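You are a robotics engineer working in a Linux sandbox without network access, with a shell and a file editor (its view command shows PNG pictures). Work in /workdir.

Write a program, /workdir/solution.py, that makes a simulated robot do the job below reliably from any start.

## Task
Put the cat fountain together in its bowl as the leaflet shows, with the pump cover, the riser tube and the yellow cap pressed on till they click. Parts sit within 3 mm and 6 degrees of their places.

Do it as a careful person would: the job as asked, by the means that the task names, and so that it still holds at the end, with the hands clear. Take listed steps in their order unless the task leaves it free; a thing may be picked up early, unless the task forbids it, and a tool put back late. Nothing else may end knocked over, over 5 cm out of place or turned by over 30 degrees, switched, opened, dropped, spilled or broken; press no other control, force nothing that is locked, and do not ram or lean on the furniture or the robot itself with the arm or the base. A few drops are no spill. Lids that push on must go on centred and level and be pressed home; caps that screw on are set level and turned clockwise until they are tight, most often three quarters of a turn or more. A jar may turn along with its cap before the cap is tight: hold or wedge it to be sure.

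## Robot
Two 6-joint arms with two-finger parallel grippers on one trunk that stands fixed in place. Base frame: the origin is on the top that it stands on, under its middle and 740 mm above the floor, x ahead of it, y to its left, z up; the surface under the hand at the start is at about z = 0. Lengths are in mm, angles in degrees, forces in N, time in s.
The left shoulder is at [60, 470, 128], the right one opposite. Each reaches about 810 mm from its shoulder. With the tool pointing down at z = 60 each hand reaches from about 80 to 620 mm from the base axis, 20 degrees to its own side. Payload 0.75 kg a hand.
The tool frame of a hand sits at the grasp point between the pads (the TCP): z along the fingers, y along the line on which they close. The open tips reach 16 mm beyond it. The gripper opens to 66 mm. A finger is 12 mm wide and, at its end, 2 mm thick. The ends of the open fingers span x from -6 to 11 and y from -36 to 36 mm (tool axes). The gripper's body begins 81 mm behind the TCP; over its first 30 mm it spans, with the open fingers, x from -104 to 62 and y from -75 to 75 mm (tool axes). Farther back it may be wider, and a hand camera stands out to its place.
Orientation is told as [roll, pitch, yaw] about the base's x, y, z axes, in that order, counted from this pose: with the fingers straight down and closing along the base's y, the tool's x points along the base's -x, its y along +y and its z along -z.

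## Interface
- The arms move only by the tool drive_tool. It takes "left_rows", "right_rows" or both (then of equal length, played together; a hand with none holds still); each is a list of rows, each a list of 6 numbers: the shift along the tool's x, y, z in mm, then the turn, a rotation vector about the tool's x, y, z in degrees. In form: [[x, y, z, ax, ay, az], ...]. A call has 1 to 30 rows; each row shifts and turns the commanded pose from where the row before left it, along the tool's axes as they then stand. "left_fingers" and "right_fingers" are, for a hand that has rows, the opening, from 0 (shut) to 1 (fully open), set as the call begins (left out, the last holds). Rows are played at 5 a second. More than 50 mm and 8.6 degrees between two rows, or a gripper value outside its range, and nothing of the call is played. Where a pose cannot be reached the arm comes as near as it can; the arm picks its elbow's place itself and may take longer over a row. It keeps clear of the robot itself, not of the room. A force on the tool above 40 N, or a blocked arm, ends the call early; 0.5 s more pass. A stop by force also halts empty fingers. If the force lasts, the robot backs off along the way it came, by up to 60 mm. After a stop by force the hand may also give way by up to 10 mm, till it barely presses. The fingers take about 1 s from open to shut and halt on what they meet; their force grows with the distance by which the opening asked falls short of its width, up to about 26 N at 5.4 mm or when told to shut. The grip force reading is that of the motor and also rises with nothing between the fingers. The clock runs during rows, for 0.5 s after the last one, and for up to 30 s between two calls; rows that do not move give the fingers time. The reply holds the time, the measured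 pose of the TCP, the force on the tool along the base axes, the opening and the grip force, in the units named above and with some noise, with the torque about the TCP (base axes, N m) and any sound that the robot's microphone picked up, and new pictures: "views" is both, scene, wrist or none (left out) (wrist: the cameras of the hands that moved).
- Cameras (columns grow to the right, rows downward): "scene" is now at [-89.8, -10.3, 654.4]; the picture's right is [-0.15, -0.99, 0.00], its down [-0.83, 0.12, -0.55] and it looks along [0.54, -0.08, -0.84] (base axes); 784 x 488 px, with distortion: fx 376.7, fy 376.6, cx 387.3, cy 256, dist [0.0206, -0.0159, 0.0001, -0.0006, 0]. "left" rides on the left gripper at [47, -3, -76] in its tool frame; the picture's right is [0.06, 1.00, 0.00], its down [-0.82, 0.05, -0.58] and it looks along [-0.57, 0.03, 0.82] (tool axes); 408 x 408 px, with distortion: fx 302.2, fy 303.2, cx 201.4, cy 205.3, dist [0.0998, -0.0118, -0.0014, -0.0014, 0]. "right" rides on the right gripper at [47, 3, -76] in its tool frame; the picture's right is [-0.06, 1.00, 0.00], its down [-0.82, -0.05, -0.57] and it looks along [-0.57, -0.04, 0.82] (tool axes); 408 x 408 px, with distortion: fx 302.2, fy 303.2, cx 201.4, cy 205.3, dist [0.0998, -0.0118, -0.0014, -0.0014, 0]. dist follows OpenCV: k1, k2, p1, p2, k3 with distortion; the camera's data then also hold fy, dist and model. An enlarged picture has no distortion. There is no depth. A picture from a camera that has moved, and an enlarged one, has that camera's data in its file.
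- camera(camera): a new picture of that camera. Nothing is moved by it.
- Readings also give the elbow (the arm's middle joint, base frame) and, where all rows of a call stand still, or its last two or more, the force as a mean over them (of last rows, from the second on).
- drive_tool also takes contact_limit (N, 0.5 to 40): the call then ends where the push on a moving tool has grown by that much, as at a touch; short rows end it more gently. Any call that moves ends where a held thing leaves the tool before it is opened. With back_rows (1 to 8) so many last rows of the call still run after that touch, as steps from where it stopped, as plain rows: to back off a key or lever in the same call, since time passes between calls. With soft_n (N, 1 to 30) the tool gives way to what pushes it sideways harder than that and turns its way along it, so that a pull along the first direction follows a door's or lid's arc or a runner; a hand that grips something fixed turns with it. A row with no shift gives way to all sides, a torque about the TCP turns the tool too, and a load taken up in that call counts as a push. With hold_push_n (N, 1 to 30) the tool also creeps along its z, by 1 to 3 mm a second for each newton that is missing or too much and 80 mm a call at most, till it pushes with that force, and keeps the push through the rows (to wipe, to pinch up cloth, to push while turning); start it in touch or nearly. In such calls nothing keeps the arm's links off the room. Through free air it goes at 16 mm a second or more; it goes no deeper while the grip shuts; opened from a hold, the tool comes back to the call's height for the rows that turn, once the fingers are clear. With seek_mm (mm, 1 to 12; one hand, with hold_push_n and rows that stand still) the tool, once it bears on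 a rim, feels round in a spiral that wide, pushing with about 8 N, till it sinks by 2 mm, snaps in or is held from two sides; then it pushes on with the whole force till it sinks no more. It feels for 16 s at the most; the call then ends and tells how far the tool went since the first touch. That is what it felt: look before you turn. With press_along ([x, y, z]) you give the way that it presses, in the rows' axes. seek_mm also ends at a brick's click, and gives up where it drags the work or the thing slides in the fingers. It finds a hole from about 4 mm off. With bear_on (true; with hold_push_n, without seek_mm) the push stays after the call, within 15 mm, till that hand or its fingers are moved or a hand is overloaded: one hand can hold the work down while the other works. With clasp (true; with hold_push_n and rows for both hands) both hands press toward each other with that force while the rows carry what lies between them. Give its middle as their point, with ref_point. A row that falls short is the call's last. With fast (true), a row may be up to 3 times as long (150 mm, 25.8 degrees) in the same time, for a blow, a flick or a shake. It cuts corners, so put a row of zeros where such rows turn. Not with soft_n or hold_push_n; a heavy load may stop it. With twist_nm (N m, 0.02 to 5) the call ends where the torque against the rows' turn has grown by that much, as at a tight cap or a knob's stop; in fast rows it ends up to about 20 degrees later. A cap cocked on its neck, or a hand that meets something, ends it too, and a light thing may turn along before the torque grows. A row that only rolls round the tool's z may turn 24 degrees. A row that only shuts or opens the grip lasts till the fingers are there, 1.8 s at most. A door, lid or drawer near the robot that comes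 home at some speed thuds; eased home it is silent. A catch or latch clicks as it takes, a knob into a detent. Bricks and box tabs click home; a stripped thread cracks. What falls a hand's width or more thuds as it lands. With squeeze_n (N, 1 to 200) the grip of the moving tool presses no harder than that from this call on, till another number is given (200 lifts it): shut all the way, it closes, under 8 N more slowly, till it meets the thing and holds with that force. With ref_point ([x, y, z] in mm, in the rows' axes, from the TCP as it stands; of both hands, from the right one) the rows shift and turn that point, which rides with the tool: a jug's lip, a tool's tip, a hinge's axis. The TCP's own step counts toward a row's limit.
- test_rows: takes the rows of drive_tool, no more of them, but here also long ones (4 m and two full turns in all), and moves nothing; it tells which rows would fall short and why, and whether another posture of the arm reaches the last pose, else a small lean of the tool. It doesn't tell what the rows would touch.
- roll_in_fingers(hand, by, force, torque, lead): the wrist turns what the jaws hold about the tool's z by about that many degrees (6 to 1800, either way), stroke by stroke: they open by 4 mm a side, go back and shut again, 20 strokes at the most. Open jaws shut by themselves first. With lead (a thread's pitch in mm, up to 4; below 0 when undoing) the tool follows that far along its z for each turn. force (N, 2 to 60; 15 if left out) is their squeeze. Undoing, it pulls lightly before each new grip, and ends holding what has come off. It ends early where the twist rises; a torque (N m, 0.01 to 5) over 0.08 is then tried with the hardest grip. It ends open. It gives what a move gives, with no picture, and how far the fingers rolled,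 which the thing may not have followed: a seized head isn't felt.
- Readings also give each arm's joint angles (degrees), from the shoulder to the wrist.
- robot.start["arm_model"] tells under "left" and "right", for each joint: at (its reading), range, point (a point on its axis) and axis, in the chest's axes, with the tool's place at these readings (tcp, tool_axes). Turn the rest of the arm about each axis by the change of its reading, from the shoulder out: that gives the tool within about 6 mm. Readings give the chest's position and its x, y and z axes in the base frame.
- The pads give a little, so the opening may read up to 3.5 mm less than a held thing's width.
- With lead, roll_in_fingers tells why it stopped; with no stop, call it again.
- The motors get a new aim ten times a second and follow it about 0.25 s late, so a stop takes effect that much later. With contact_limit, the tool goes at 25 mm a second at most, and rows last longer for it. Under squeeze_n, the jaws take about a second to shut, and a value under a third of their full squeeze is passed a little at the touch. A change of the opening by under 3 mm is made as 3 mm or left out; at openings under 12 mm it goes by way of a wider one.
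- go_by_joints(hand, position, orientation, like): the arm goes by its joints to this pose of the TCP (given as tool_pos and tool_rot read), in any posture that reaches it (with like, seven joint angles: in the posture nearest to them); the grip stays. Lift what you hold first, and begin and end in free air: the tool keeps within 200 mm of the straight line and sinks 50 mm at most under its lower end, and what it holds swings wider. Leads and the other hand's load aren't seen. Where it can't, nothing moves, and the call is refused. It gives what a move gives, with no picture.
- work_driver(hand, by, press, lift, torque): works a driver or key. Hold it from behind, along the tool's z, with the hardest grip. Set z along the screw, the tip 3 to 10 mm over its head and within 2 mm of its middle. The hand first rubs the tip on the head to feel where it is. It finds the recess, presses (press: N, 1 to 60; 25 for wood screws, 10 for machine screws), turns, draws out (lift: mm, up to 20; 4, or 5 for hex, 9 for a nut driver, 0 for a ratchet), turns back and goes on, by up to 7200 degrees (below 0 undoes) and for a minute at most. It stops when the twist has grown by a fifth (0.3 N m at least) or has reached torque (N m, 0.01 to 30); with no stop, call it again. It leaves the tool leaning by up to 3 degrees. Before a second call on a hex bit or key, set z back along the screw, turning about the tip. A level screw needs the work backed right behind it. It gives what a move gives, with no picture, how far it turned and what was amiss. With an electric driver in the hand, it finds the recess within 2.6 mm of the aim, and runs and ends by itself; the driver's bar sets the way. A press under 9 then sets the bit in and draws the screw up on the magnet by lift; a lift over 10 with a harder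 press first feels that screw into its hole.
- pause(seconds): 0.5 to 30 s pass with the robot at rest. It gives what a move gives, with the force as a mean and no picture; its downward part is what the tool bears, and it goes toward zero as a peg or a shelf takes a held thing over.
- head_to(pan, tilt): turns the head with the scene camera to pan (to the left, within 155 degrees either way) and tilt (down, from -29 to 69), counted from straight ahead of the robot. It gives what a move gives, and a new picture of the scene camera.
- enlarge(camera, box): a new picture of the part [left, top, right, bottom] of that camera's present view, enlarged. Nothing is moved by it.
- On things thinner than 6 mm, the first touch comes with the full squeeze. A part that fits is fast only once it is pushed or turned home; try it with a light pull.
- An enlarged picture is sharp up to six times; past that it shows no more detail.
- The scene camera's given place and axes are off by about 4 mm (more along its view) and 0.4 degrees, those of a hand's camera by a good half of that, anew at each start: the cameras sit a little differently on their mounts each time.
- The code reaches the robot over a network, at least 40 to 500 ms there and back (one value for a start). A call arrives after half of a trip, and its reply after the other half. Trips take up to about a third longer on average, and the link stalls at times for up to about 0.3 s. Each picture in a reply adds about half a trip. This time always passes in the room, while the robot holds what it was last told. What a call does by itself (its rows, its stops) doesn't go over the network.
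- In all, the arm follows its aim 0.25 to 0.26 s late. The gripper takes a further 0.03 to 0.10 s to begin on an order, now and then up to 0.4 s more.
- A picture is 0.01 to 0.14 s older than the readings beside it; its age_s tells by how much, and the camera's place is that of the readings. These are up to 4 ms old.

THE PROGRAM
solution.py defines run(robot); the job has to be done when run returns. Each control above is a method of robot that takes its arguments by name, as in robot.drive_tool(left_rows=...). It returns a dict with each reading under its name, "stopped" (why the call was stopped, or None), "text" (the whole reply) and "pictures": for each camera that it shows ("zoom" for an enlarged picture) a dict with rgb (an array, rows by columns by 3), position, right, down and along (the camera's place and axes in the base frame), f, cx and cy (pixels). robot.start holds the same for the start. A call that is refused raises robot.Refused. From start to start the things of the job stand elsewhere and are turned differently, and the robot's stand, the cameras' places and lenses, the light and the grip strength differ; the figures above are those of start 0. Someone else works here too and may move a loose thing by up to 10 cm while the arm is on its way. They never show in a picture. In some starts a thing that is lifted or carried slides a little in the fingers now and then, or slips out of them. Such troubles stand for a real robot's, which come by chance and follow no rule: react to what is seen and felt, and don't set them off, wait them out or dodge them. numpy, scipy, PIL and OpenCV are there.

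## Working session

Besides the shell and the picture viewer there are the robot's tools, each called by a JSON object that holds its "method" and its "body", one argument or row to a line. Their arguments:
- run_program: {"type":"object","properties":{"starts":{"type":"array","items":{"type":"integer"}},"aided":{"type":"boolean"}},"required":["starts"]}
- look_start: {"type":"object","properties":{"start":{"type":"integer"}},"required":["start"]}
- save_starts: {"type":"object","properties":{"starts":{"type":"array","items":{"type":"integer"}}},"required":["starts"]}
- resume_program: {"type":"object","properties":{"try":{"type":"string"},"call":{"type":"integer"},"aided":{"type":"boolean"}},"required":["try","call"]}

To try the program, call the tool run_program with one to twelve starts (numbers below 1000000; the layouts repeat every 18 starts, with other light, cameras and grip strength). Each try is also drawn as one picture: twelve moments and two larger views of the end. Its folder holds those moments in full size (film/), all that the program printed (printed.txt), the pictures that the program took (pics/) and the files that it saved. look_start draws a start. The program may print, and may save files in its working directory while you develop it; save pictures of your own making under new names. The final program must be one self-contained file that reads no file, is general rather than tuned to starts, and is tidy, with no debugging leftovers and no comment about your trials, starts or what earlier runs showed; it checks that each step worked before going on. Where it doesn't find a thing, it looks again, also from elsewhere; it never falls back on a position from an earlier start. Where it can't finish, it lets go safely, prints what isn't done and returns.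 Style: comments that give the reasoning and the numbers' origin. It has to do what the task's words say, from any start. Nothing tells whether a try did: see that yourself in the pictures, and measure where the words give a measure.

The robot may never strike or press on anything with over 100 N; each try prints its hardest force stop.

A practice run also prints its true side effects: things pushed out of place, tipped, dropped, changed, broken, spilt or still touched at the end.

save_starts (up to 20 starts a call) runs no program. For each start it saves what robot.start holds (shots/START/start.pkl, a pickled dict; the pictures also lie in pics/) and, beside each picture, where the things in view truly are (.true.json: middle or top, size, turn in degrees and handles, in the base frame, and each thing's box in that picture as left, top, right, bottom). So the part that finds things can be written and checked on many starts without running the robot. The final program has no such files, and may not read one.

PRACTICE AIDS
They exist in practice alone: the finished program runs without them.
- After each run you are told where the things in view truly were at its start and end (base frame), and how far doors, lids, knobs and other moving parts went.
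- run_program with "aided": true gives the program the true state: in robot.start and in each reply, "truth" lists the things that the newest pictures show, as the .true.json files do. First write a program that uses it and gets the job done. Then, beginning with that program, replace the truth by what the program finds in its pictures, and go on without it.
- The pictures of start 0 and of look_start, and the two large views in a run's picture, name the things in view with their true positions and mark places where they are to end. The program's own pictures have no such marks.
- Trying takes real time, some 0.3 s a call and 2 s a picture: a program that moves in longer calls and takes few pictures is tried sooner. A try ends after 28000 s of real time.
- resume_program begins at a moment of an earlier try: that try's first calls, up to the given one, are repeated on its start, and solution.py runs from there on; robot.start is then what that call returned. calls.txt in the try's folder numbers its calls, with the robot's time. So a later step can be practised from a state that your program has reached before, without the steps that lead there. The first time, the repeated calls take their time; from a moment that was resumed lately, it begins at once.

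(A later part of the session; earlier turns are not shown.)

```bash
cd /workdir/dev; cat m8_job.py
```

```text
# ----------------------------------------------------------------------------
# The job
# ----------------------------------------------------------------------------

# The leaflet's order, and for each part the one in the fountain by which it is lined up.
STEPS = [(PUMP, BOWL), (IMPELLER, PUMP), (COVER, PUMP), (SLEEVE, COVER), (RISER, COVER), (CARRIER, RISER),
         (CARTRIDGE, CARRIER), (CARTRIDGE, CARRIER), (DISH, RISER), (FLOWER, RISER), (CAP, RISER)]
CLEAR, PLAUSIBLE = 0.5, 0.33        # shares of a right fit are 0.45 to 0.9, those of a wrong one up to 0.3


def measure(arm, shape, pose, spread, span, steps, others=()):
    """Fits a shape near pose to a close picture of the arm's camera.

    steps: lists of nudges to the pose to start from; a list is tried only if those before it fit badly.
    """
    view = arm.look(pose(shape.corners), span + 8)
    best = Fit(pose)
    for nudges in steps:
        fit = locate(view, shape, [pose.nudged(np.array(nudge, float)) for nudge in nudges], span, spread,
                     [other.solid for other in others], level=False, tries=4 + len(nudges) // 20)
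        if fit.share > best.share + 0.03:
            best = fit
        if best.share > CLEAR:
            break
    return best


def nudges(way, shifts, yaws=(0,), tilts=((0, 0, 0),)):
    return [np.r_[way * shift, np.add(tilt, UP * yaw)] for shift in shifts for yaw in yaws for tilt in tilts]


def yaws_of(part, most):
    """Turns of up to most degrees, in steps that move the part's rim by 3 mm at most."""
    step = min(170 / part.shape.radius, 5.0)
    count = int(min(most, part.period / 2) / step + 0.5)
    return np.arange(-count, count + 1) * step


def leaning(angle):
    return [(0, 0, 0)] + list(ring(angle)[::3])


class Job:
    def __init__(self, robot):
        self.rig = Rig(robot)
        self.head = Head(self.rig)
        self.loose = []         # things on the table
        self.built = []         # the bowl, and the parts that are in it
        self.rim = None         # the bowl's pose as the scene camera sees it
        self.holder = None      # where the riser stands on its holder
        self.arm = None         # the arm at work
        self.held = None        # the thing in its fingers, in the tool's frame

    @property
    def things(self):
        return self.loose + self.built

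    @property
    def steps_left(self):
        return STEPS[max(len(self.built) - 1, 0):]

    def last(self, part):
        return [thing for thing in self.built if thing.part is part][-1]

    def lying(self, part):
        return [thing for thing in self.loose if thing.part is part]

    def park(self):
        for arm in self.rig.arms:
            park(arm, self.things)

    def choose(self, arm):
        """Sets this arm to work; the other makes way."""
        if self.arm not in (None, arm):
            park(self.arm, self.things)
        self.arm = arm

    def go(self, arm, goal):
        """Takes this arm to goal with what it holds."""
        self.choose(arm)
        load = self.held.pose(underside(self.held.part.shape)) if self.held else np.zeros((0, 3))
        travel(arm, goal, self.things, load)
        arm.jump(goal)

    # Looking

    def prepare(self):
        """Finds the things, and calibrates the arms and the scene camera on the bowl."""
        for arm in self.rig.arms:
            arm.jump(home(arm))
        self.head.error = np.zeros(3)
        self.loose = search(self.head, [BOWL] + [part for part, _ in STEPS], [])
        if not self.lying(BOWL) or not self.lying(LEAFLET):
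            raise Trouble("the bowl and the leaflet are not in sight")
        bowl = self.lying(BOWL)[0]
        before = self.rim_near(bowl.pose, 8, spread_of(5, 3, 0.3, 0.01))
        place = calibrate(self.rig, bowl.pose.p * [1, 1, 0], self.things)
        if norm(self.rim_near(before, 8).p - before.p) > 1.5:
            raise Trouble("the bowl was moved during the calibration")
        self.head.error = place - before.p
        self.rim = Pose(place, before.R)
        for thing in self.loose:
            thing.pose = thing.pose.shifted(self.head.error)
        self.loose.remove(bowl)
        self.built = [Thing(BOWL, Pose(place))]
        self.holder = next((thing.pose.p for thing in self.lying(RISER)), None)

    def rim_near(self, pose, span, spread=spread_of(5, 0.1, 0.05, 0.01)):
        """The bowl's pose by its rim, as the scene camera sees it."""
        view = self.head.look(pose(RIM.corners), span + 80)
        hide_robot(view, self.rig.arms)
        if self.held:
            view.hide((self.arm.pose @ self.held.pose)(self.held.part.shape.corners), 4)
        fit = locate(view, RIM, [pose], span, spread)
        note("rim", fit, pose)
        if fit.share < 0.25:
            raise Trouble("the bowl is not where it was")
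        return fit.pose

    def bowl_shift(self, span):
        """How far the bowl stands from where it is taken to be."""
        return (self.rim_near(self.rim, span).p - self.rim.p) * [1, 1, 0]

    def shift_fountain(self, by):
        for thing in self.built:
            thing.pose = thing.pose.shifted(by)

    def survey(self):
        """Finds the bowl and the loose parts afresh."""
        self.park()
        shift = self.bowl_shift(130)
        if norm(shift) > 3:
            self.rim = self.rim.shifted(shift)
            self.shift_fountain(shift)
        leaflet = find_leaflet(self.head.look(), self.built[0]) or self.lying(LEAFLET)
        self.loose = leaflet + search(self.head, [part for part, _ in self.steps_left], self.built + leaflet)

    def look_around(self, part):
        """Seeks a part with the hands' cameras: first behind the bowl, where the scene camera cannot see."""
        bowl = self.built[0].pose.p
        spots = [(bowl + [130, 0, 0], arm) for arm in self.rig.arms]
        spots += [(arm.shoulder * [1, 1, 0] + yawed(arm.side * azimuth) @ [radius, 0, 0], arm) for arm in self.rig.arms
                  for radius, azimuth in ((480, 0), (480, 35), (450, 75), (250, 60), (250, 0))]
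        for spot, arm in spots:
            pose = viewpoint(arm, spot, Relief(self.things), -5, 0, 0, 300)
            if pose is not None:
                self.go(arm, pose)
                self.loose += search(arm, [part], self.things)
                if self.lying(part):
                    return
        raise Trouble(f"the {part.name} is nowhere to be seen")

    # Planning

    def seats(self, part):
        """The poses that are right for the part."""
        place = self.built[0].pose.p + UP * part.seat
        if part is CARTRIDGE:
            # Half a millimetre out from the rib leaves it the same play all round.
            carrier = self.last(CARRIER).pose
            place[:2] = carrier.p[:2]
            sides = [Pose(place, yawed(carrier.yaw + angle)) @ Pose([0.6, 0, 0]) for angle in (90, 270)]
            taken = [thing.pose.yaw for thing in self.built if thing.part is CARTRIDGE]
            return [side for side in sides if all(abs(wrap(side.yaw - yaw)) > 90 for yaw in taken)]
        if part in (DISH, FLOWER):
            # As on the leaflet, the slots are in line with the rib and the petals with the slots.
            yaw = self.last(CARRIER if part is DISH else DISH).pose.yaw
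            return turned(Pose(place), yaw + np.arange(0, 360, 30))
        return turned(Pose(place), range(0, 360, 15))

    def rise(self, part):
        """How far above its seat a part has to come in: over the rim, or over the riser."""
        top = max(thing.pose.p[2] + thing.part.shape.height for thing in self.built)
        return max(part.lead + 20, top + 14) - part.seat

    def relief_without(self, thing):
        return Relief([other for other in self.things if other is not thing])

    def plan(self, thing, sources, goals, rise):
        plans = transfers(self.rig.arms, thing.part, sources, goals, rise, self.relief_without(thing))
        return next(filter(self.allows, plans[:60]), None)

    def allows(self, plan):
        """Asks the robot about picks near its trunk or the arm's base."""
        arm, tool = plan.arm, plan.source @ plan.grasp
        if norm(tool.p[:2]) > 230 and norm((tool.p - arm.shoulder)[:2]) > 230:
            return True
        self.choose(arm)
        out = unit((tool.p - arm.shoulder) * [1, 1, 0])
        before = Pose(arm.shoulder + 260 * out + UP * 80, tool.R)
        # Each pose is tried 4 mm to the worse, for the survey is not exact.
        worse = -4 * (unit(tool.p * [1, 1, 0]) if norm(tool.p[:2]) < 230 else out)
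        return arm.admits(before, tool.raised(60).shifted(worse), tool.shifted(worse))

    def bare_spots(self, thing, near):
        """Places on the table with room for the thing and the fingers, the nearest first."""
        relief, room = self.relief_without(thing), thing.part.shape.radius + 22
        spots = table_grid(20.0).reshape(-1, 3)
        disc = np.vstack([ring(radius) for radius in np.arange(room, 0, -12)])
        bare = (relief.under(spots[:, None] + disc).max(1) == 0) & (spots[:, 0] > 100) & (np.abs(spots[:, 1]) < 620 - room)
        if self.holder is not None:
            # The holder is as pale as the table and may be turned any way: it reaches 84 mm from the riser.
            bare &= np.linalg.norm((spots - self.holder)[:, :2], axis=1) > 84 + room
        chosen = []
        for spot in sorted(spots[bare], key=lambda spot: norm(spot - near)):
            if len(chosen) < 10 and all(norm(spot - other) > 55 for other in chosen):
                chosen.append(spot)
        return chosen

    def relay(self, thing, seats):
        """The first half of the best way to the seat by a stop on the table, and the cost of all of it."""
        part, relief, options = thing.part, self.relief_without(thing), []
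        for spot in self.bare_spots(thing, np.array([220.0, 0, 0])):
            stops = [pose @ Pose(-part.shape.middle * [1, 1, 0]) for pose in turned(Pose(spot), range(0, 360, 15))]
            costs = {}
            for plan in transfers(self.rig.arms, part, stops, seats, self.rise(part), relief):
                costs.setdefault(plan.source, plan.cost)
            goals = [stop for stop in costs if costs[stop] < min(costs.values()) + 6]
            if goals:
                goals += [pose for stop in goals for pose in part.alike(stop)[1:]]
                first = self.plan(thing, part.alike(thing.pose), goals[:48], 50)
                if first:
                    options.append((first.cost + min(costs.values()), first))
        return min(options, key=lambda option: option[0], default=(np.inf, None))

    # Handling

    def remeasure(self, thing, spread, span, steps):
        fit = measure(self.arm, thing.part.shape, thing.pose, spread, span, steps, [other for other in self.built if other is not thing])
        note("sight", thing.part.name, fit, thing.pose)
        if fit.share < PLAUSIBLE:
            raise Trouble(f"the {thing.part.name} is not where it was")
        return fit.pose

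    def sight(self, plan, part, under):
        """Measures the fountain from where the hand will be with the part, so that the arm's errors cancel.

        Returns the part's seat, and the point at which it first meets the thing under.
        """
        arm = plan.arm
        if norm(self.bowl_shift(8)) > 3:
            raise Trouble("the bowl is not where it was")
        self.go(arm, (plan.goal @ plan.grasp).raised(self.rise(part) if part is CARTRIDGE else part.lead - part.seat + 20))
        # A wide thing tells its distance best: that is the bowl, till the dish covers it.
        frame = self.last(DISH if part in (FLOWER, CAP) else BOWL)
        way = unit(frame.pose.p - (arm.pose @ arm.mount).p)
        pose = self.remeasure(frame, spread_of(3, 2, 0.3, 2 if frame.part.period else 0.01), 6,
                              [nudges(way, (-2.5, 0, 2.5), yaws_of(frame.part, most)) for most in (0, 15)])
        middle = frame.part.shape.middle
        self.shift_fountain(pose(middle) - frame.pose(middle))
        if under is not frame:
            # The pump has play in the bowl, and the riser on it may lean by 3 degrees.
            steps = [nudges(UP, (0,), yaws_of(under.part, most), leaning(2.5) if under.part is RISER else leaning(0)[:1])
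                     for most in (2, 90)]
            under.pose.p[2] = self.built[0].pose.p[2] + under.part.seat
            spread = spread_of(1.5, 0.4, 2 if under.part is RISER else 0.5, 2 if under.part.period else 0.01)
            under.pose = self.remeasure(under, spread, 4, steps)
        seat = min(self.seats(part), key=lambda seat: abs(wrap(seat.yaw - plan.goal.yaw)))
        entry = seat.raised(part.lead - part.seat)
        if part is not CARTRIDGE:
            entry.p[:2] = under.pose([0, 0, under.part.shape.height])[:2]
        # The carrier and the dish end in the middle of the bowl; the others stay on what they met.
        return seat if part in (CARRIER, DISH) else entry.raised(part.seat - part.lead), entry

    def pick(self, plan, thing):
        """Takes the thing and lifts it."""
        arm, part, pose = plan.arm, thing.part, plan.source
        clear = part.shape.height - part.grip[1] + 12
        self.go(arm, (pose @ plan.grasp).raised(clear + 35))
        for span, height in ((14, clear), (4, 0)):
            way = unit(pose.p - (arm.pose @ arm.mount).p)
            steps = [nudges(way, (-4, 0, 4), yaws_of(part, 6)), nudges(way, (-12, -8, 0, 8, 12), yaws_of(part, 25))]
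            fit = measure(arm, part.shape, pose, spread_of(5, 4, 0.7, 4 if part.period else 0.01), span,
                          steps if height else [nudges(way, (0,))], self.built)
            note("pick", part.name, fit, pose)
            if fit.share < PLAUSIBLE:
                raise Trouble(f"the {part.name} is not where it was")
            pose = thing.pose = fit.pose.upright() if fit.pose.tilt < 3 else fit.pose
            tool = pose @ plan.grasp
            if height:
                arm.move(tool.raised(height), speed=80, width=opening(part))
        arm.move(tool.raised(4), speed=40)
        arm.line_up(np.zeros(3), tool.p, within=0.8)
        arm.dip(arm.pose.p[2] - tool.p[2])
        arm.fingers(0, squeeze_n=part.squeeze)
        note("grip", arm.pose.minus(tool)[:3], arm.width, part.width)
        self.loose.remove(thing)
        # The pads give a little, and foam gives more.
        if not -(12 if part is SLEEVE else 4) < arm.width - part.width < 3:
            raise Trouble(f"the fingers missed the {part.name}")
        self.held = Thing(part, arm.pose.inv() @ pose)
        self.held.pose.p[1] -= self.held.pose([part.grip[0], 0, part.grip[1]])[1]
        arm.move(arm.pose.raised(25), speed=50)
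        self.check_hold()

    def check_hold(self):
        """Measures how the part sits in the fingers: it may have slid or turned in them."""
        arm, part = self.arm, self.held.part
        pose = arm.pose @ self.held.pose
        shape = part.shape.squashed(min(1.0, (arm.width + 0.5) / part.width)) if part is SLEEVE else part.shape
        tilts = [arm.pose.R[:, 1] * angle for angle in (0, -5, 5, -10, 10, -16, 16)]
        fit = measure(arm, shape, pose, spread_of(2, 3, 2, 2 if part.period else 0.01), 4,
                      [nudges(-UP, (0, 3, 6, -3)), nudges(-UP, (0, 4, 8, 12, -4), yaws_of(part, 8), tilts)])
        note("hold", part.name, fit, pose)
        if fit.share < 0.3:
            raise Trouble(f"the {part.name} does not sit in the fingers")
        self.held.pose = arm.pose.inv() @ fit.pose

    def let_go(self):
        """Opens the fingers, only a little at first for the sake of what is beside them, and rises."""
        arm = self.arm
        self.held = None
        if not arm.command_known:
            arm.jump(arm.pose)
        arm.fingers(min(arm.width + 11, OPEN), squeeze_n=FULL_SQUEEZE)
        arm.move(arm.pose.raised(35), speed=50)
        arm.fingers(OPEN)

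    def set_down(self, pose):
        """Puts the held part on the table."""
        arm, thing = self.arm, Thing(self.held.part, pose)
        self.go(arm, (pose @ self.held.pose.inv()).raised(40))
        self.check_hold()
        arm.move((pose @ self.held.pose.inv()).raised(-1.5), speed=30)
        self.loose.append(thing)
        self.let_go()
        return thing

    def lower(self, seat, entry):
        """Lines the held part up and lowers it toward its seat. Tells whether it went in."""
        arm, part, held = self.arm, self.held.part, self.held.pose
        tool, lead = seat @ held.inv(), part.lead - part.seat
        if min(arm.ease(tool), arm.ease(tool.raised(lead + 5))) < -3:
            raise Trouble(f"the {part.name} sits too badly in the fingers")

        def height():
            return (arm.pose @ held).p[2] - seat.p[2]

        point = np.array([part.grip[0], 0, 0])
        if part is SLEEVE:
            # Even the lightest grip makes the foam too oval for the cover, so it is let go just above that.
            arm.move((entry @ held.inv()).raised(1.5), speed=30)
            miss = arm.line_up(held(point), np.r_[seat.p[:2], (arm.pose @ held).p[2]])
            note("lined up", round(miss, 1), (arm.pose @ held).minus(entry))
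            return True
        arm.move((entry @ held.inv()).raised(5), speed=30)
        miss = arm.line_up(held(point), entry(point))
        arm.dip(height() - lead + 3)
        note("lined up", round(miss, 1), (arm.pose @ held).minus(entry))
        # Where the fingertips would meet something first, the part falls the last few millimetres.
        tips = tool(finger_points(part.width))[:, 2].min() - (seat.p[2] - part.seat)
        end = max(-2.0, part.stop + 1 - tips)
        # The first 10 mm show whether it is in, at under 10 N if it is not.
        for stage in [lead - 10, end] if lead - 10 > end + 5 else [end]:
            arm.move(tool.shifted((entry.p - seat.p) * stage / lead), speed=25)
            note("down", round(stage, 1), (arm.pose @ held).minus(seat), arm.force)
            if height() > max(stage, 0) + 4.5:
                return False
        return True

    def click(self, snaps):
        """Presses the held part ever harder, till one more click is heard."""
        for force in (10, 17, 24, 30, 35):
            if self.rig.snaps == snaps:
                self.arm.press(self.arm.pose(self.held.pose.p), force)
        return self.rig.snaps > snaps

    def insert(self, seat, entry):
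        arm, part = self.arm, self.held.part
        self.go(arm, (seat @ self.held.pose.inv()).raised(self.rise(part)))
        if norm(self.bowl_shift(8)) > 3:
            raise Trouble("the bowl is not where it was")
        snaps = self.rig.snaps
        for _ in range(4):
            arm.move((entry @ self.held.pose.inv()).raised(20), speed=60)
            arm.jump(arm.pose)
            self.check_hold()
            if self.lower(seat, entry) and (not part.clicks or self.click(snaps)):
                return self.let_go()
        raise Trouble(f"the {part.name} does not go in")

    def inspect(self, part, seat):
        """The pose in which the part has come to rest."""
        steps = [nudges(UP, (0,), yaws_of(part, 4 if part is CARTRIDGE else 45)),
                 nudges(UP, (0, 4, 8, 13), yaws_of(part, 6), leaning(10))]
        fit = measure(self.arm, part.shape, seat, spread_of(2, 1.5, 2, 3 if part.period else 0.01), 4, steps, self.built)
        note("inspect", part.name, fit, seat)
        if fit.share < PLAUSIBLE:
            raise Trouble(f"the {part.name} is not to be seen in its place")
        return fit.pose

    def add(self, part, under):
        """Fetches the part and fits it."""
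        if not self.lying(part):
            self.look_around(part)
        seats = self.seats(part)
        options = [(self.plan(thing, part.alike(thing.pose), seats, self.rise(part)), thing) for thing in self.lying(part)]
        # Of two cartridges the more awkward one goes first, while it has the choice of sides.
        plan, thing = max(options, key=lambda option: option[0].cost if option[0] else -1)
        if plan is None or plan.cost > 35 and part is not RISER:
            cost, first = self.relay(thing, seats)
            note("RELAY", part.name, plan and round(plan.cost), cost)
            if first and (plan is None or cost + 15 < plan.cost):
                self.pick(first, thing)
                thing = self.set_down(first.goal)
                plan = self.plan(thing, part.alike(thing.pose), seats, self.rise(part))
        if plan is None:
            raise Trouble(f"no hand can bring the {part.name} to its place")
        note("PLAN", part.name, plan.arm.hand, round(plan.cost), round(180 - plan.grasp.tilt))
        seat, entry = self.sight(plan, part, self.last(under))
        for _ in range(3):
            self.pick(plan, thing)
            self.insert(seat, entry)
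            thing = Thing(part, self.inspect(part, seat))
            off = thing.pose.minus(seat)
            if norm(off[:2]) < 3 and abs(off[2]) < 4.5 and thing.pose.tilt < 4.5:
                return self.built.append(thing)
            print("not seated", part.name, off)
            self.loose.append(thing)
            plan.source = thing.pose
        raise Trouble(f"the {part.name} does not stay in its place")

    def free_hand(self):
        """Puts down what the hand still holds, and opens it."""
        arm = self.arm
        if arm is None or arm.width > OPEN - 3:
            return
        if self.held and arm.width > self.held.part.width - 12 and arm.width > 4:
            thing = Thing(self.held.part, arm.pose @ self.held.pose)
            grasp = self.held.pose.inv()
            relief, points = self.relief_without(thing), hand_points(OPEN)
            for spot in self.bare_spots(thing, (arm.shoulder + 0.6 * (thing.pose.p - arm.shoulder)) * [1, 1, 0]):
                poses = [pose @ Pose(-thing.part.shape.middle * [1, 1, 0]) for pose in turned(Pose(spot), range(0, 360, 15))]
                cost, pose = min(((awkwardness(arm, pose @ grasp, 50, relief, points), pose) for pose in poses), key=lambda c: c[0])
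                if cost < np.inf:
                    self.set_down(pose)
                    return
        self.let_go()


def run(robot):
    job = Job(robot)
    troubles = 0
    while job.steps_left and troubles < 4:
        try:
            if not job.built:
                job.prepare()
            elif troubles:
                job.free_hand()
                job.survey()
            job.add(*job.steps_left[0])
            troubles = 0
        except (Trouble, robot.Refused) as trouble:
            print(f"Trouble: {trouble}")
            troubles += 1
    try:
        job.free_hand()
        job.park()
    except (Trouble, robot.Refused) as trouble:
        print(f"Trouble: {trouble}")
    if job.steps_left:
        print("Not fitted:", ", ".join(part.name for part, _ in job.steps_left))
    else:
        print("The fountain is put together.")
```

```bash
cd /workdir/dev; cat m2_fit.py m5_plan.py
```

```text
# ----------------------------------------------------------------------------
# Fitting a part's edges to a picture
# ----------------------------------------------------------------------------

def camera_pose(picture):
    u, _, vt = np.linalg.svd(np.column_stack([picture["right"], picture["down"], picture["along"]]))
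    return Pose(picture["position"], u @ vt)


class View:
    """A picture as seen by a pinhole camera. pose has the axes right, down, along."""

    def __init__(self, picture):
        rgb = np.ascontiguousarray(picture["rgb"])
        self.f = float(picture["f"])
        self.centre = np.array([picture["cx"], picture["cy"]], float)
        self.size = np.array(rgb.shape[1::-1])
        self.hidden = np.zeros(rgb.shape[:2], np.uint8)     # pixels that tell nothing
        if picture.get("dist") is not None:
            lens = np.array([[self.f, 0, self.centre[0]], [0, picture["fy"], self.centre[1]], [0, 0, 1]])
            plain = lens.copy()
            plain[1, 1] = self.f
            u, v = cv2.initUndistortRectifyMap(lens, np.array(picture["dist"], float), None, plain,
                                               tuple(map(int, self.size)), cv2.CV_32FC1)
            rgb = cv2.remap(rgb, u, v, cv2.INTER_CUBIC, borderMode=cv2.BORDER_REPLICATE)
            self.hidden[~self.inside(np.dstack([u, v]), 1)] = 1
        self.pose = camera_pose(picture)
        self.rgb = rgb
        self.image = cv2.GaussianBlur(rgb.astype(np.float32), (0, 0), 0.7)
        self._edge_maps = {}

    def local(self, points):
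        return (np.asarray(points) - self.pose.p) @ self.pose.R

    def project(self, points):
        d = self.local(points)
        return self.centre + self.f * d[..., :2] / np.maximum(d[..., 2:], 1.0)

    def scale(self, point):
        """Pixels a millimetre at this point."""
        return self.f / max(self.local(point)[2], 1.0)

    def ray(self, uv):
        uv = np.asarray(uv, float)
        return np.concatenate([(uv - self.centre) / self.f, np.ones(uv.shape[:-1] + (1,))], -1) @ self.pose.R.T

    def on_level(self, uv, z):
        d = self.ray(uv)
        return self.pose.p + d * ((z - self.pose.p[2]) / d[..., 2:])

    def inside(self, uv, margin=3):
        return ((uv > margin) & (uv < self.size - 1 - margin)).all(-1)

    def open_at(self, uv):
        ij = np.clip(np.round(uv).astype(int), 0, self.size - 1)
        return self.inside(uv) & (self.hidden[ij[..., 1], ij[..., 0]] == 0)

    def sample(self, uv, image=None):
        image = self.image if image is None else image
        grid = np.asarray(uv, np.float32).reshape(len(uv), -1, 2)
        out = cv2.remap(image, grid, None, cv2.INTER_LINEAR, borderMode=cv2.BORDER_REPLICATE)
        return out.reshape(uv.shape[:-1] + image.shape[2:])

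    def hide(self, points, margin):
        """Marks the outline of these points, grown by margin pixels, as hidden."""
        hull = cv2.convexHull(np.clip(self.project(points), -9000, 9000).round().astype(np.int32))
        cv2.fillConvexPoly(self.hidden, hull, 1)
        cv2.polylines(self.hidden, [hull], True, 1, max(1, int(2 * margin)))

    def edge_maps(self, shrink):
        """For 8 directions, how much each pixel of the shrunk picture looks like an edge across it."""
        if shrink not in self._edge_maps:
            image = cv2.GaussianBlur(self.image, (0, 0), 0.3 + 0.3 * shrink)
            gain = 12.0 / np.sqrt(cv2.blur(image.mean(2), (5, 5)) + 25.0)
            gx, gy = (cv2.Sobel(image, cv2.CV_32F, *d) * (gain[..., None] / 8) for d in ((1, 0), (0, 1)))
            xx, xy, yy = (gx * gx).sum(2), (gx * gy).sum(2), (gy * gy).sum(2)
            maps = []
            for a in np.arange(8) * np.pi / 8:
                across = np.maximum(np.cos(a) ** 2 * xx + np.sin(2 * a) * xy + np.sin(a) ** 2 * yy, 0)
                along = np.maximum(xx + yy - across, 0)
                strength = np.maximum(np.sqrt(across) - 1.5 * np.sqrt(along), 0)
                strength = strength / (strength + 5.0)
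                # Less its surroundings, so that soft shadows count for little.
                strength -= 0.7 * cv2.GaussianBlur(strength, (0, 0), 2.0 + shrink)
                strength[self.hidden > 0] = 0.03
                strength = cv2.dilate(strength, np.ones((shrink + 1, shrink + 1), np.uint8))
                maps.append(strength[::shrink, ::shrink])
            self._edge_maps[shrink] = np.array(maps)
        return self._edge_maps[shrink]

    def edges_near(self, uv, normal, reach):
        """Along each normal, the offset and strength of the likeliest edge within reach pixels."""
        offsets = np.arange(-reach - 1.5, reach + 1.51, 0.5)
        tangent = normal[:, ::-1] * [1, -1]
        grid = (uv[:, None, None] + offsets[None, :, None, None] * normal[:, None, None]
                + np.arange(-2.0, 2.1)[None, None, :, None] * tangent[:, None, None])
        profile = self.sample(grid).mean(2)
        gain = 12.0 / np.sqrt(profile.mean((1, 2)) + 25.0)
        slope = np.linalg.norm(profile[:, 4:] - profile[:, :-4], axis=2) * gain[:, None]
        offsets = offsets[2:-2]
        mid = slope[:, 1:-1]
        peak = (mid >= slope[:, :-2]) & (mid > slope[:, 2:])
        merit = peak * np.sqrt(mid) * np.exp(-(offsets[1:-1] / reach) ** 2)
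        k, i = merit.argmax(1) + 1, np.arange(len(uv))
        a, b, c = slope[i, k - 1], slope[i, k], slope[i, k + 1]
        found = merit.max(1) > 0
        return (offsets[k] + np.clip(0.25 * (a - c) / np.minimum(a - 2 * b + c, -1e-6), -0.3, 0.3)) * found, b * found


class Shape:
    """A part, with its origin under its middle.

    profile: its outline (radius, height), which is turned about z; circles: the corners that show as
    edges; sides: pairs of corners between which its outline shows; lines: other edges, each as two
    ends and the normals of the faces that meet there; blocks: boxes (low, high) that also hide things.
    """
    CELLS = 4       # cells a millimetre in the map of the profile
    STEPS = np.r_[np.arange(0.5, 12, 0.5), np.arange(12, 200, 1.5)]

    def __init__(self, profile, circles=(), sides=(), lines=(), blocks=()):
        self.circles, self.sides, self.blocks = circles, sides, blocks
        self.stretch = np.ones(3)
        self.lines = [np.array(line, float) for line in lines]
        rings = [yawed(a) @ [r, 0, z] for r, z in profile for a in range(0, 360, 15 if r > 40 else 30)]
        self.corners = np.array(rings + [end for line in self.lines for end in line[:2]])
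        self.radius, self.height = np.hypot(*self.corners.T[:2]).max(), self.corners[:, 2].max()
        self.middle = (self.corners.min(0) + self.corners.max(0)) / 2
        solid = np.zeros((int(self.height + 4) * self.CELLS, int(self.radius + 3) * self.CELLS), np.uint8)
        if profile:
            cv2.fillPoly(solid, [np.round(np.add(profile, [0, 1]) * self.CELLS * 16).astype(np.int32)], 1, shift=4)
        self.solid = cv2.erode(solid, np.ones((3, 3), np.uint8))

    def squashed(self, share):
        """The shape pressed together along y, to this share of its width."""
        shape = copy.copy(self)
        shape.stretch = np.array([1.0, share, 1.0])
        return shape

    def hides(self, points, eye):
        """Which points (in the part's frame) the part hides from eye."""
        way = unit(eye - points)
        path = points[:, None] + way[:, None] * self.STEPS[None, :, None]
        r = (np.hypot(path[..., 0], path[..., 1]) * self.CELLS + 0.5).astype(int)
        z = ((path[..., 2] + 1) * self.CELLS + 0.5).astype(int)
        hit = self.solid[np.clip(z, 0, len(self.solid) - 1), np.minimum(r, self.solid.shape[1] - 1)].any(1)
        for low, high in self.blocks:
            hit |= ((path > np.add(low, 0.3)) & (path < np.subtract(high, 0.3))).all(2).any(1)
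        return hit

    def edge_points(self, eye, spacing):
        """Points on the edges that face eye, about spacing mm apart, with the edges' directions."""
        points, ways, eye = [np.zeros((0, 3))], [np.zeros((0, 3))], eye / self.stretch

        def add_line(a, b):
            n = int(np.clip(norm(b - a) / spacing, 2, 60))
            points.append(a + (b - a) * ((np.arange(n) + 0.5) / n)[:, None])
            ways.append(np.tile(unit(b - a), (n, 1)))

        for r, z in self.circles:
            a = np.linspace(0, 2 * np.pi, int(np.clip(2 * np.pi * r / spacing, 16, 150)), endpoint=False)
            points.append(np.column_stack([r * np.cos(a), r * np.sin(a), np.full(len(a), z)]))
            ways.append(np.column_stack([-np.sin(a), np.cos(a), 0 * a]))
        for (r0, z0), (r1, z1) in self.sides:
            # The outline runs where the line of sight grazes the cone.
            c = (r0 + (r1 - r0) * (eye[2] - z0) / (z1 - z0)) / max(np.hypot(eye[0], eye[1]), 1e-6)
            if abs(c) < 0.95:
                for a in np.arctan2(eye[1], eye[0]) + np.arccos(c) * np.array([-1, 1]):
                    add_line(np.array([r0 * np.cos(a), r0 * np.sin(a), z0]), np.array([r1 * np.cos(a), r1 * np.sin(a), z1]))
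        for line in self.lines:
            if (line[2:] @ unit(eye - line[0]) > 0.05).any():
                add_line(line[0], line[1])
        points, ways = np.concatenate(points), np.concatenate(ways)
        seen = ~self.hides(points, eye)
        return points[seen] * self.stretch, ways[seen] * self.stretch


def visible_edges(view, shape, pose, others=(), pixels=5.0):
    """The edge points of the part at pose that view can see past the other (shape, pose) pairs."""
    points, ways = shape.edge_points(pose.inv()(view.pose.p), pixels / view.scale(pose.p))
    seen = view.open_at(view.project(pose(points)))
    points, ways = points[seen], ways[seen]
    for other, place in others:
        into = place.inv()
        seen = ~other.hides(into(pose(points)), into(view.pose.p))
        points, ways = points[seen], ways[seen]
    return points, ways


def drawn(view, pose, points, ways):
    """Where the edge points lie in the picture, and the edges' normals there."""
    uv = view.project(pose(points))
    return uv, unit(view.project(pose(points + 0.1 * ways)) - uv)[:, ::-1] * [1, -1]


class Fit:
    """A fitted pose. share: the part of its edge points that lie on an edge of the picture."""

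    def __init__(self, pose, share=0.0, count=0, spread=None):
        self.pose, self.share, self.count = pose, share, count
        self.spread = np.eye(6) * 1e4 if spread is None else spread      # covariance of the pose


def refine(view, shape, pose, prior, spread, others=(), reaches=(5, 4, 3, 2, 2, 1.5)):
    """Pulls the part's edges onto the picture's, held by the prior pose with its covariance."""
    stiffness = np.linalg.inv(spread)
    for k, reach in enumerate(reaches):
        if k % 3 == 0:
            points, ways = visible_edges(view, shape, pose, others)
            if len(points) < 12:
                return Fit(pose)
        uv, normal = drawn(view, pose, points, ways)
        offset, strength = view.edges_near(uv, normal, reach)
        found = uv + normal * offset[:, None]
        trust = np.clip((strength - 3.0) / 12.0, 0, 1)
        for _ in range(3):
            at = pose(points)
            d, uv = view.local(at), view.project(at)
            miss = ((found - uv) * normal).sum(1)
            pull = np.column_stack([normal * view.f, -(normal * (uv - view.centre)).sum(1)]) / d[:, 2:] @ view.pose.R.T
            slopes = np.hstack([pull, np.radians(np.cross(at - pose.p, pull))])
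            # Neighbouring points err alike, so each counts as if good to 0.7 px only.
            weight = trust / (1 + (miss / max(0.4, reach / 4)) ** 2) / 0.7 ** 2
            info = slopes.T @ (slopes * weight[:, None]) + stiffness
            pose = pose.nudged(np.linalg.solve(info, slopes.T @ (weight * miss) + stiffness @ prior.minus(pose)))
    on_edge = np.clip((strength - 3.0) / 5.0, 0, 1) * np.exp(-(miss / 0.8) ** 2)
    return Fit(pose, float(on_edge.mean()), len(points), np.linalg.inv(info))


def best_shifts(view, shape, pose, span, others=(), keep=2):
    """Slides the part's edges over the picture by up to span mm: the best (merit, shift in pixels)."""
    points, ways = visible_edges(view, shape, pose, others, pixels=7.0)
    if len(points) < 10:
        return []
    span = span * view.scale(pose.p)
    shrink = 2 if span < 60 else 3
    maps, n = view.edge_maps(shrink), int(span / shrink) + 1
    maps = np.pad(maps, ((0, 0), (n, n + 1), (n, n + 1)), constant_values=0.03)
    uv, normal = drawn(view, pose, points, ways)
    ways = np.round(np.arctan2(normal[:, 1], normal[:, 0]) * 8 / np.pi).astype(int) % 8
    total = np.zeros((2 * n + 1, 2 * n + 1), np.float32)
    for (u, v), way in zip(np.round(uv / shrink).astype(int), ways):
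        total += maps[way, v:v + 2 * n + 1, u:u + 2 * n + 1]
    peaks = np.argwhere(total == cv2.dilate(total, np.ones((5, 5), np.uint8)))
    peaks = peaks[np.argsort(-total[tuple(peaks.T)])[:keep]]
    return [(total[v, u] / len(uv), (np.array([u, v]) - n) * shrink) for v, u in peaks]


def locate(view, shape, guesses, span, spread, others=(), level=True, tries=4):
    """The best fit within span mm of any of the guessed poses.

    With level the part keeps the guess's height while it is slid, else its distance from the camera.
    """
    starts = []
    for guess in guesses:
        middle = guess(shape.middle)
        for merit, shift in best_shifts(view, shape, guess, span, others):
            uv = view.project(middle) + shift
            to = view.on_level(uv, middle[2]) if level else view.pose.p + view.ray(uv) * view.local(middle)[2]
            starts.append((merit, guess.shifted(to - middle)))
    starts.sort(key=lambda start: -start[0])
    fits = [refine(view, shape, start, start, spread, others) for _, start in starts[:tries]]
    return max(fits, key=lambda fit: fit.share * min(fit.count, 60), default=Fit(guesses[0]))


def spread_of(across, up, tilt, yaw):
    """A pose's covariance from its standard deviations."""
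    return np.diag(np.array([across, across, up, tilt, tilt, yaw], float) ** 2)


# ----------------------------------------------------------------------------
# Planning
# ----------------------------------------------------------------------------

class Thing:
    """A part and where it is."""

    def __init__(self, part, pose):
        self.part, self.pose = part, pose

    @property
    def solid(self):
        return self.part.shape, self.pose


# The trunk's foot, the trunk and the arms' bases: x, y, radius and height.
ROBOT_BODY = ((0, 0, 50, 12), (0, 0, 28, 500), (60, 470, 92, 60), (60, -470, 92, 60))


class Relief:
    """A map of how high things reach over the table, each grown sideways by 8 mm."""
    CELL, CORNER = 4.0, np.array([-300.0, -900.0])

    def __init__(self, things, least=0.0):
        self.heights = np.full((300, 450), least, np.float32)
        for x, y, radius, top in ROBOT_BODY:
            self.cover(ring(radius) + [x, y, 0], top)
        for thing in things:
            pose = thing.pose
            if thing.part is BOWL:
                for a, b in zip(ring(83), np.roll(ring(83), 1, 0)):
                    self.cover(pose([a * 0.96, b * 0.96, b * 1.04, a * 1.04]), BOWL.shape.height)
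                self.cover(pose(ring(80)), 15)
            elif thing.part is LEAFLET:
                for x in range(0, 190, 10):
                    self.cover(pose([(x, -210, 0), (x, 210, 0), (x + 10, 210, 0), (x + 10, -210, 0)]), min(1.73 * (x + 10), 265))
            else:
                corners = pose(thing.part.shape.corners)
                self.cover(corners, corners[:, 2].max())
        self.heights = cv2.dilate(self.heights, cv2.getStructuringElement(cv2.MORPH_ELLIPSE, (5, 5)))

    def cells(self, points):
        return np.clip(np.round((points[..., :2] - self.CORNER) / self.CELL).astype(np.int32), 0, np.array(self.heights.shape) - 1)

    def cover(self, points, top):
        layer = np.zeros_like(self.heights)
        cv2.fillConvexPoly(layer, cv2.convexHull(self.cells(points)[:, ::-1].astype(np.int32)), float(top))
        np.maximum(self.heights, layer, out=self.heights)

    def under(self, points):
        i, j = np.moveaxis(self.cells(points), -1, 0)
        return self.heights[i, j]

    def clearance(self, points):
        return float((points[:, 2] - self.under(points)).min())


def ring(radius):
    a = np.radians(np.arange(0, 360, 15))
    return radius * np.column_stack([np.cos(a), np.sin(a), 0 * a])


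def finger_points(width):
    return np.array([(x, side * (width / 2 + y), z) for side in (-1, 1)
                     for xs, y, z in (((-6, 11), 2, TIP), ((-9, 16), 11, -12)) for x in xs])


def hand_points(width):
    """Points on the hand above the fingers' ends: their roots, the camera, the body and the wrist."""
    roots = [(x, side * (width / 2 + 22), -48) for x in (-14, 10, 34) for side in (-1, 1)]
    camera = [(x, y, -60) for x in (33, 62) for y in (-20, 0, 20)]
    body = [(x, y, -81) for x in np.linspace(-104, 62, 9) for y in np.linspace(-75, 75, 8)]
    wrist = [(x, y, z) for x in (-60, 60) for y in (-40, 0, 40) for z in (-140, -200)]
    return np.array(roots + camera + body + wrist)


def underside(shape):
    """Points over a part's underside, close enough that the riser cannot pass between them."""
    hull = cv2.convexHull(shape.corners[:, :2].astype(np.float32))
    grid = np.arange(-80.0, 81.0, 16.0)
    return np.vstack([shape.corners] + [(x, y, 0) for x in grid for y in grid if cv2.pointPolygonTest(hull, (x, y), False) > 0])


def travel(arm, goal, things, load=np.zeros((0, 3)), **options):
    """Takes the hand and its load (points in the tool's frame) to goal, over or round the things."""
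    if not arm.command_known:
        arm.move(arm.pose.raised(30), speed=60)
        arm.jump(arm.pose)
    # Someone may have moved a low part, so all of the table counts as 28 mm high, as the holder's peg is.
    relief = Relief(things, 28.0)
    points = np.vstack([hand_points(arm.width), finger_points(arm.width), load])
    start = arm.pose
    ends = np.array([arm.solve(start), arm.solve(goal)])
    outs = np.array([start.p, goal.p]) - arm.shoulder
    polar = np.array([(norm(out[:2]), heading(out), out[2]) for out in outs])
    shares = np.linspace(0, 1, int(max(norm(goal.p - start.p) / 14, np.abs(ends[1] - ends[0]).max() / 5)) + 3)
    routes = []
    # The hand swings round its shoulder; drawn in or pushed out on the way it may get by lower.
    for bulge in (0, -60, 60, -120, -200):
        poses = []
        for share in shares:
            radius, azimuth, height = polar[0] + (polar[1] - polar[0]) * share
            place = arm.shoulder + yawed(azimuth) @ [radius + bulge * np.sin(np.pi * share), 0, height]
            poses.append(Pose(place, arm.chain(ends[0] + (ends[1] - ends[0]) * share)[0].R))
        needs = np.array([max(0.0, 12.0 - relief.clearance(pose(points))) for pose in poses])
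        # The hand is up two poses (about 25 mm) ahead of each obstacle, and climbs 20 mm a pose.
        apart = np.abs(np.arange(len(poses))[:, None] - np.arange(len(poses)))
        lifts = np.maximum((needs - 20.0 * np.maximum(apart - 2, 0)).max(1), 0.0)
        poses = [pose.raised(lift) for pose, lift in zip(poses, lifts)]
        routes.append((lifts.max() + 0.3 * abs(bulge) + 100.0 * max(0.0, -min(arm.ease(pose) for pose in poses)), poses, lifts))
        if routes[-1][0] < 18:
            break
    _, poses, lifts = min(routes, key=lambda route: route[0])
    if lifts[0] > 3:
        arm.move(poses[0], speed=100)
    if lifts[-1] > 3:
        arm.move(*poses[1:])
        return arm.move(goal, speed=80, **options)
    return arm.move(*poses[1:], **options)


def home(arm):
    """In front of its shoulder the hand is out of the scene camera's way."""
    return Pose(arm.shoulder + [240, 0, 110], TOOL_DOWN)


def park(arm, things):
    if norm(arm.pose.p - home(arm).p) > 30:
        travel(arm, home(arm), things)


class Plan:
    """A transfer: arm takes the part at source with its tool at grasp (part's frame), and sets it at goal."""

    def __init__(self, cost, arm, grasp, source, goal):
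        self.cost, self.arm, self.grasp, self.source, self.goal = cost, arm, grasp, source, goal


def awkwardness(arm, tool, rise, relief, points):
    """How ill a pose of the tool suits the arm, which also has to reach rise mm above it."""
    above = tool.raised(rise)
    if arm.ease(above) < 1 or arm.ease(tool) < 1:
        return np.inf
    room = relief.clearance(tool(points))
    if room < 3:
        return np.inf
    q = arm.solve(tool)
    # A nearly straight elbow steers badly; a rolled wrist only costs time.
    return 0.5 * max(0.0, 55 - arm.solve(above)[2]) + 0.6 * max(0.0, 15 - room) + 0.15 * abs(q[3]) + 0.04 * abs(q[5])


def transfers(arms, part, sources, goals, rise, relief):
    """The ways to bring the part from any source to any goal, coming down from rise mm above; the best first."""
    points = hand_points(part.width + 12)
    # The fingers' ends may be close to the table, but not to other things.
    with_fingers = np.vstack([hand_points(opening(part)), finger_points(opening(part)) - [0, 0, 12]])
    plans = []
    for lean in (0, 5, -5, 10, -10, 15, -15, 20, -20, 25, -25, 30, 35, 40):
        # A leaning hand presses badly: at 40 degrees it pushes as much aside as down.
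        slant = 0.5 * abs(lean) + (2.0 * max(0, abs(lean) - 15) if part.clicks else 0)
        if len(plans) > 40 and slant > min(plan.cost for plan in plans) + 8:
            break
        for arm in arms:
            if max(norm((pose.p - arm.shoulder)[:2]) for pose in (sources[0], goals[0])) > 650 + 3.5 * abs(lean):
                continue
            for angle in part.grip_turns:
                grasp = part.grasp(angle, lean)
                last, goal = min(((awkwardness(arm, goal @ grasp, rise, relief, points), goal) for goal in goals), key=lambda c: c[0])
                if last < np.inf:
                    for source in sources:
                        first = awkwardness(arm, source @ grasp, 70, relief, with_fingers)
                        if first < np.inf:
                            plans.append(Plan(slant + 0.05 * abs(wrap(angle, 90)) + 0.5 * first + last, arm, grasp, source, goal))
    return sorted(plans, key=lambda plan: plan.cost)


def opening(part):
    return min(part.width + 22, OPEN)
```

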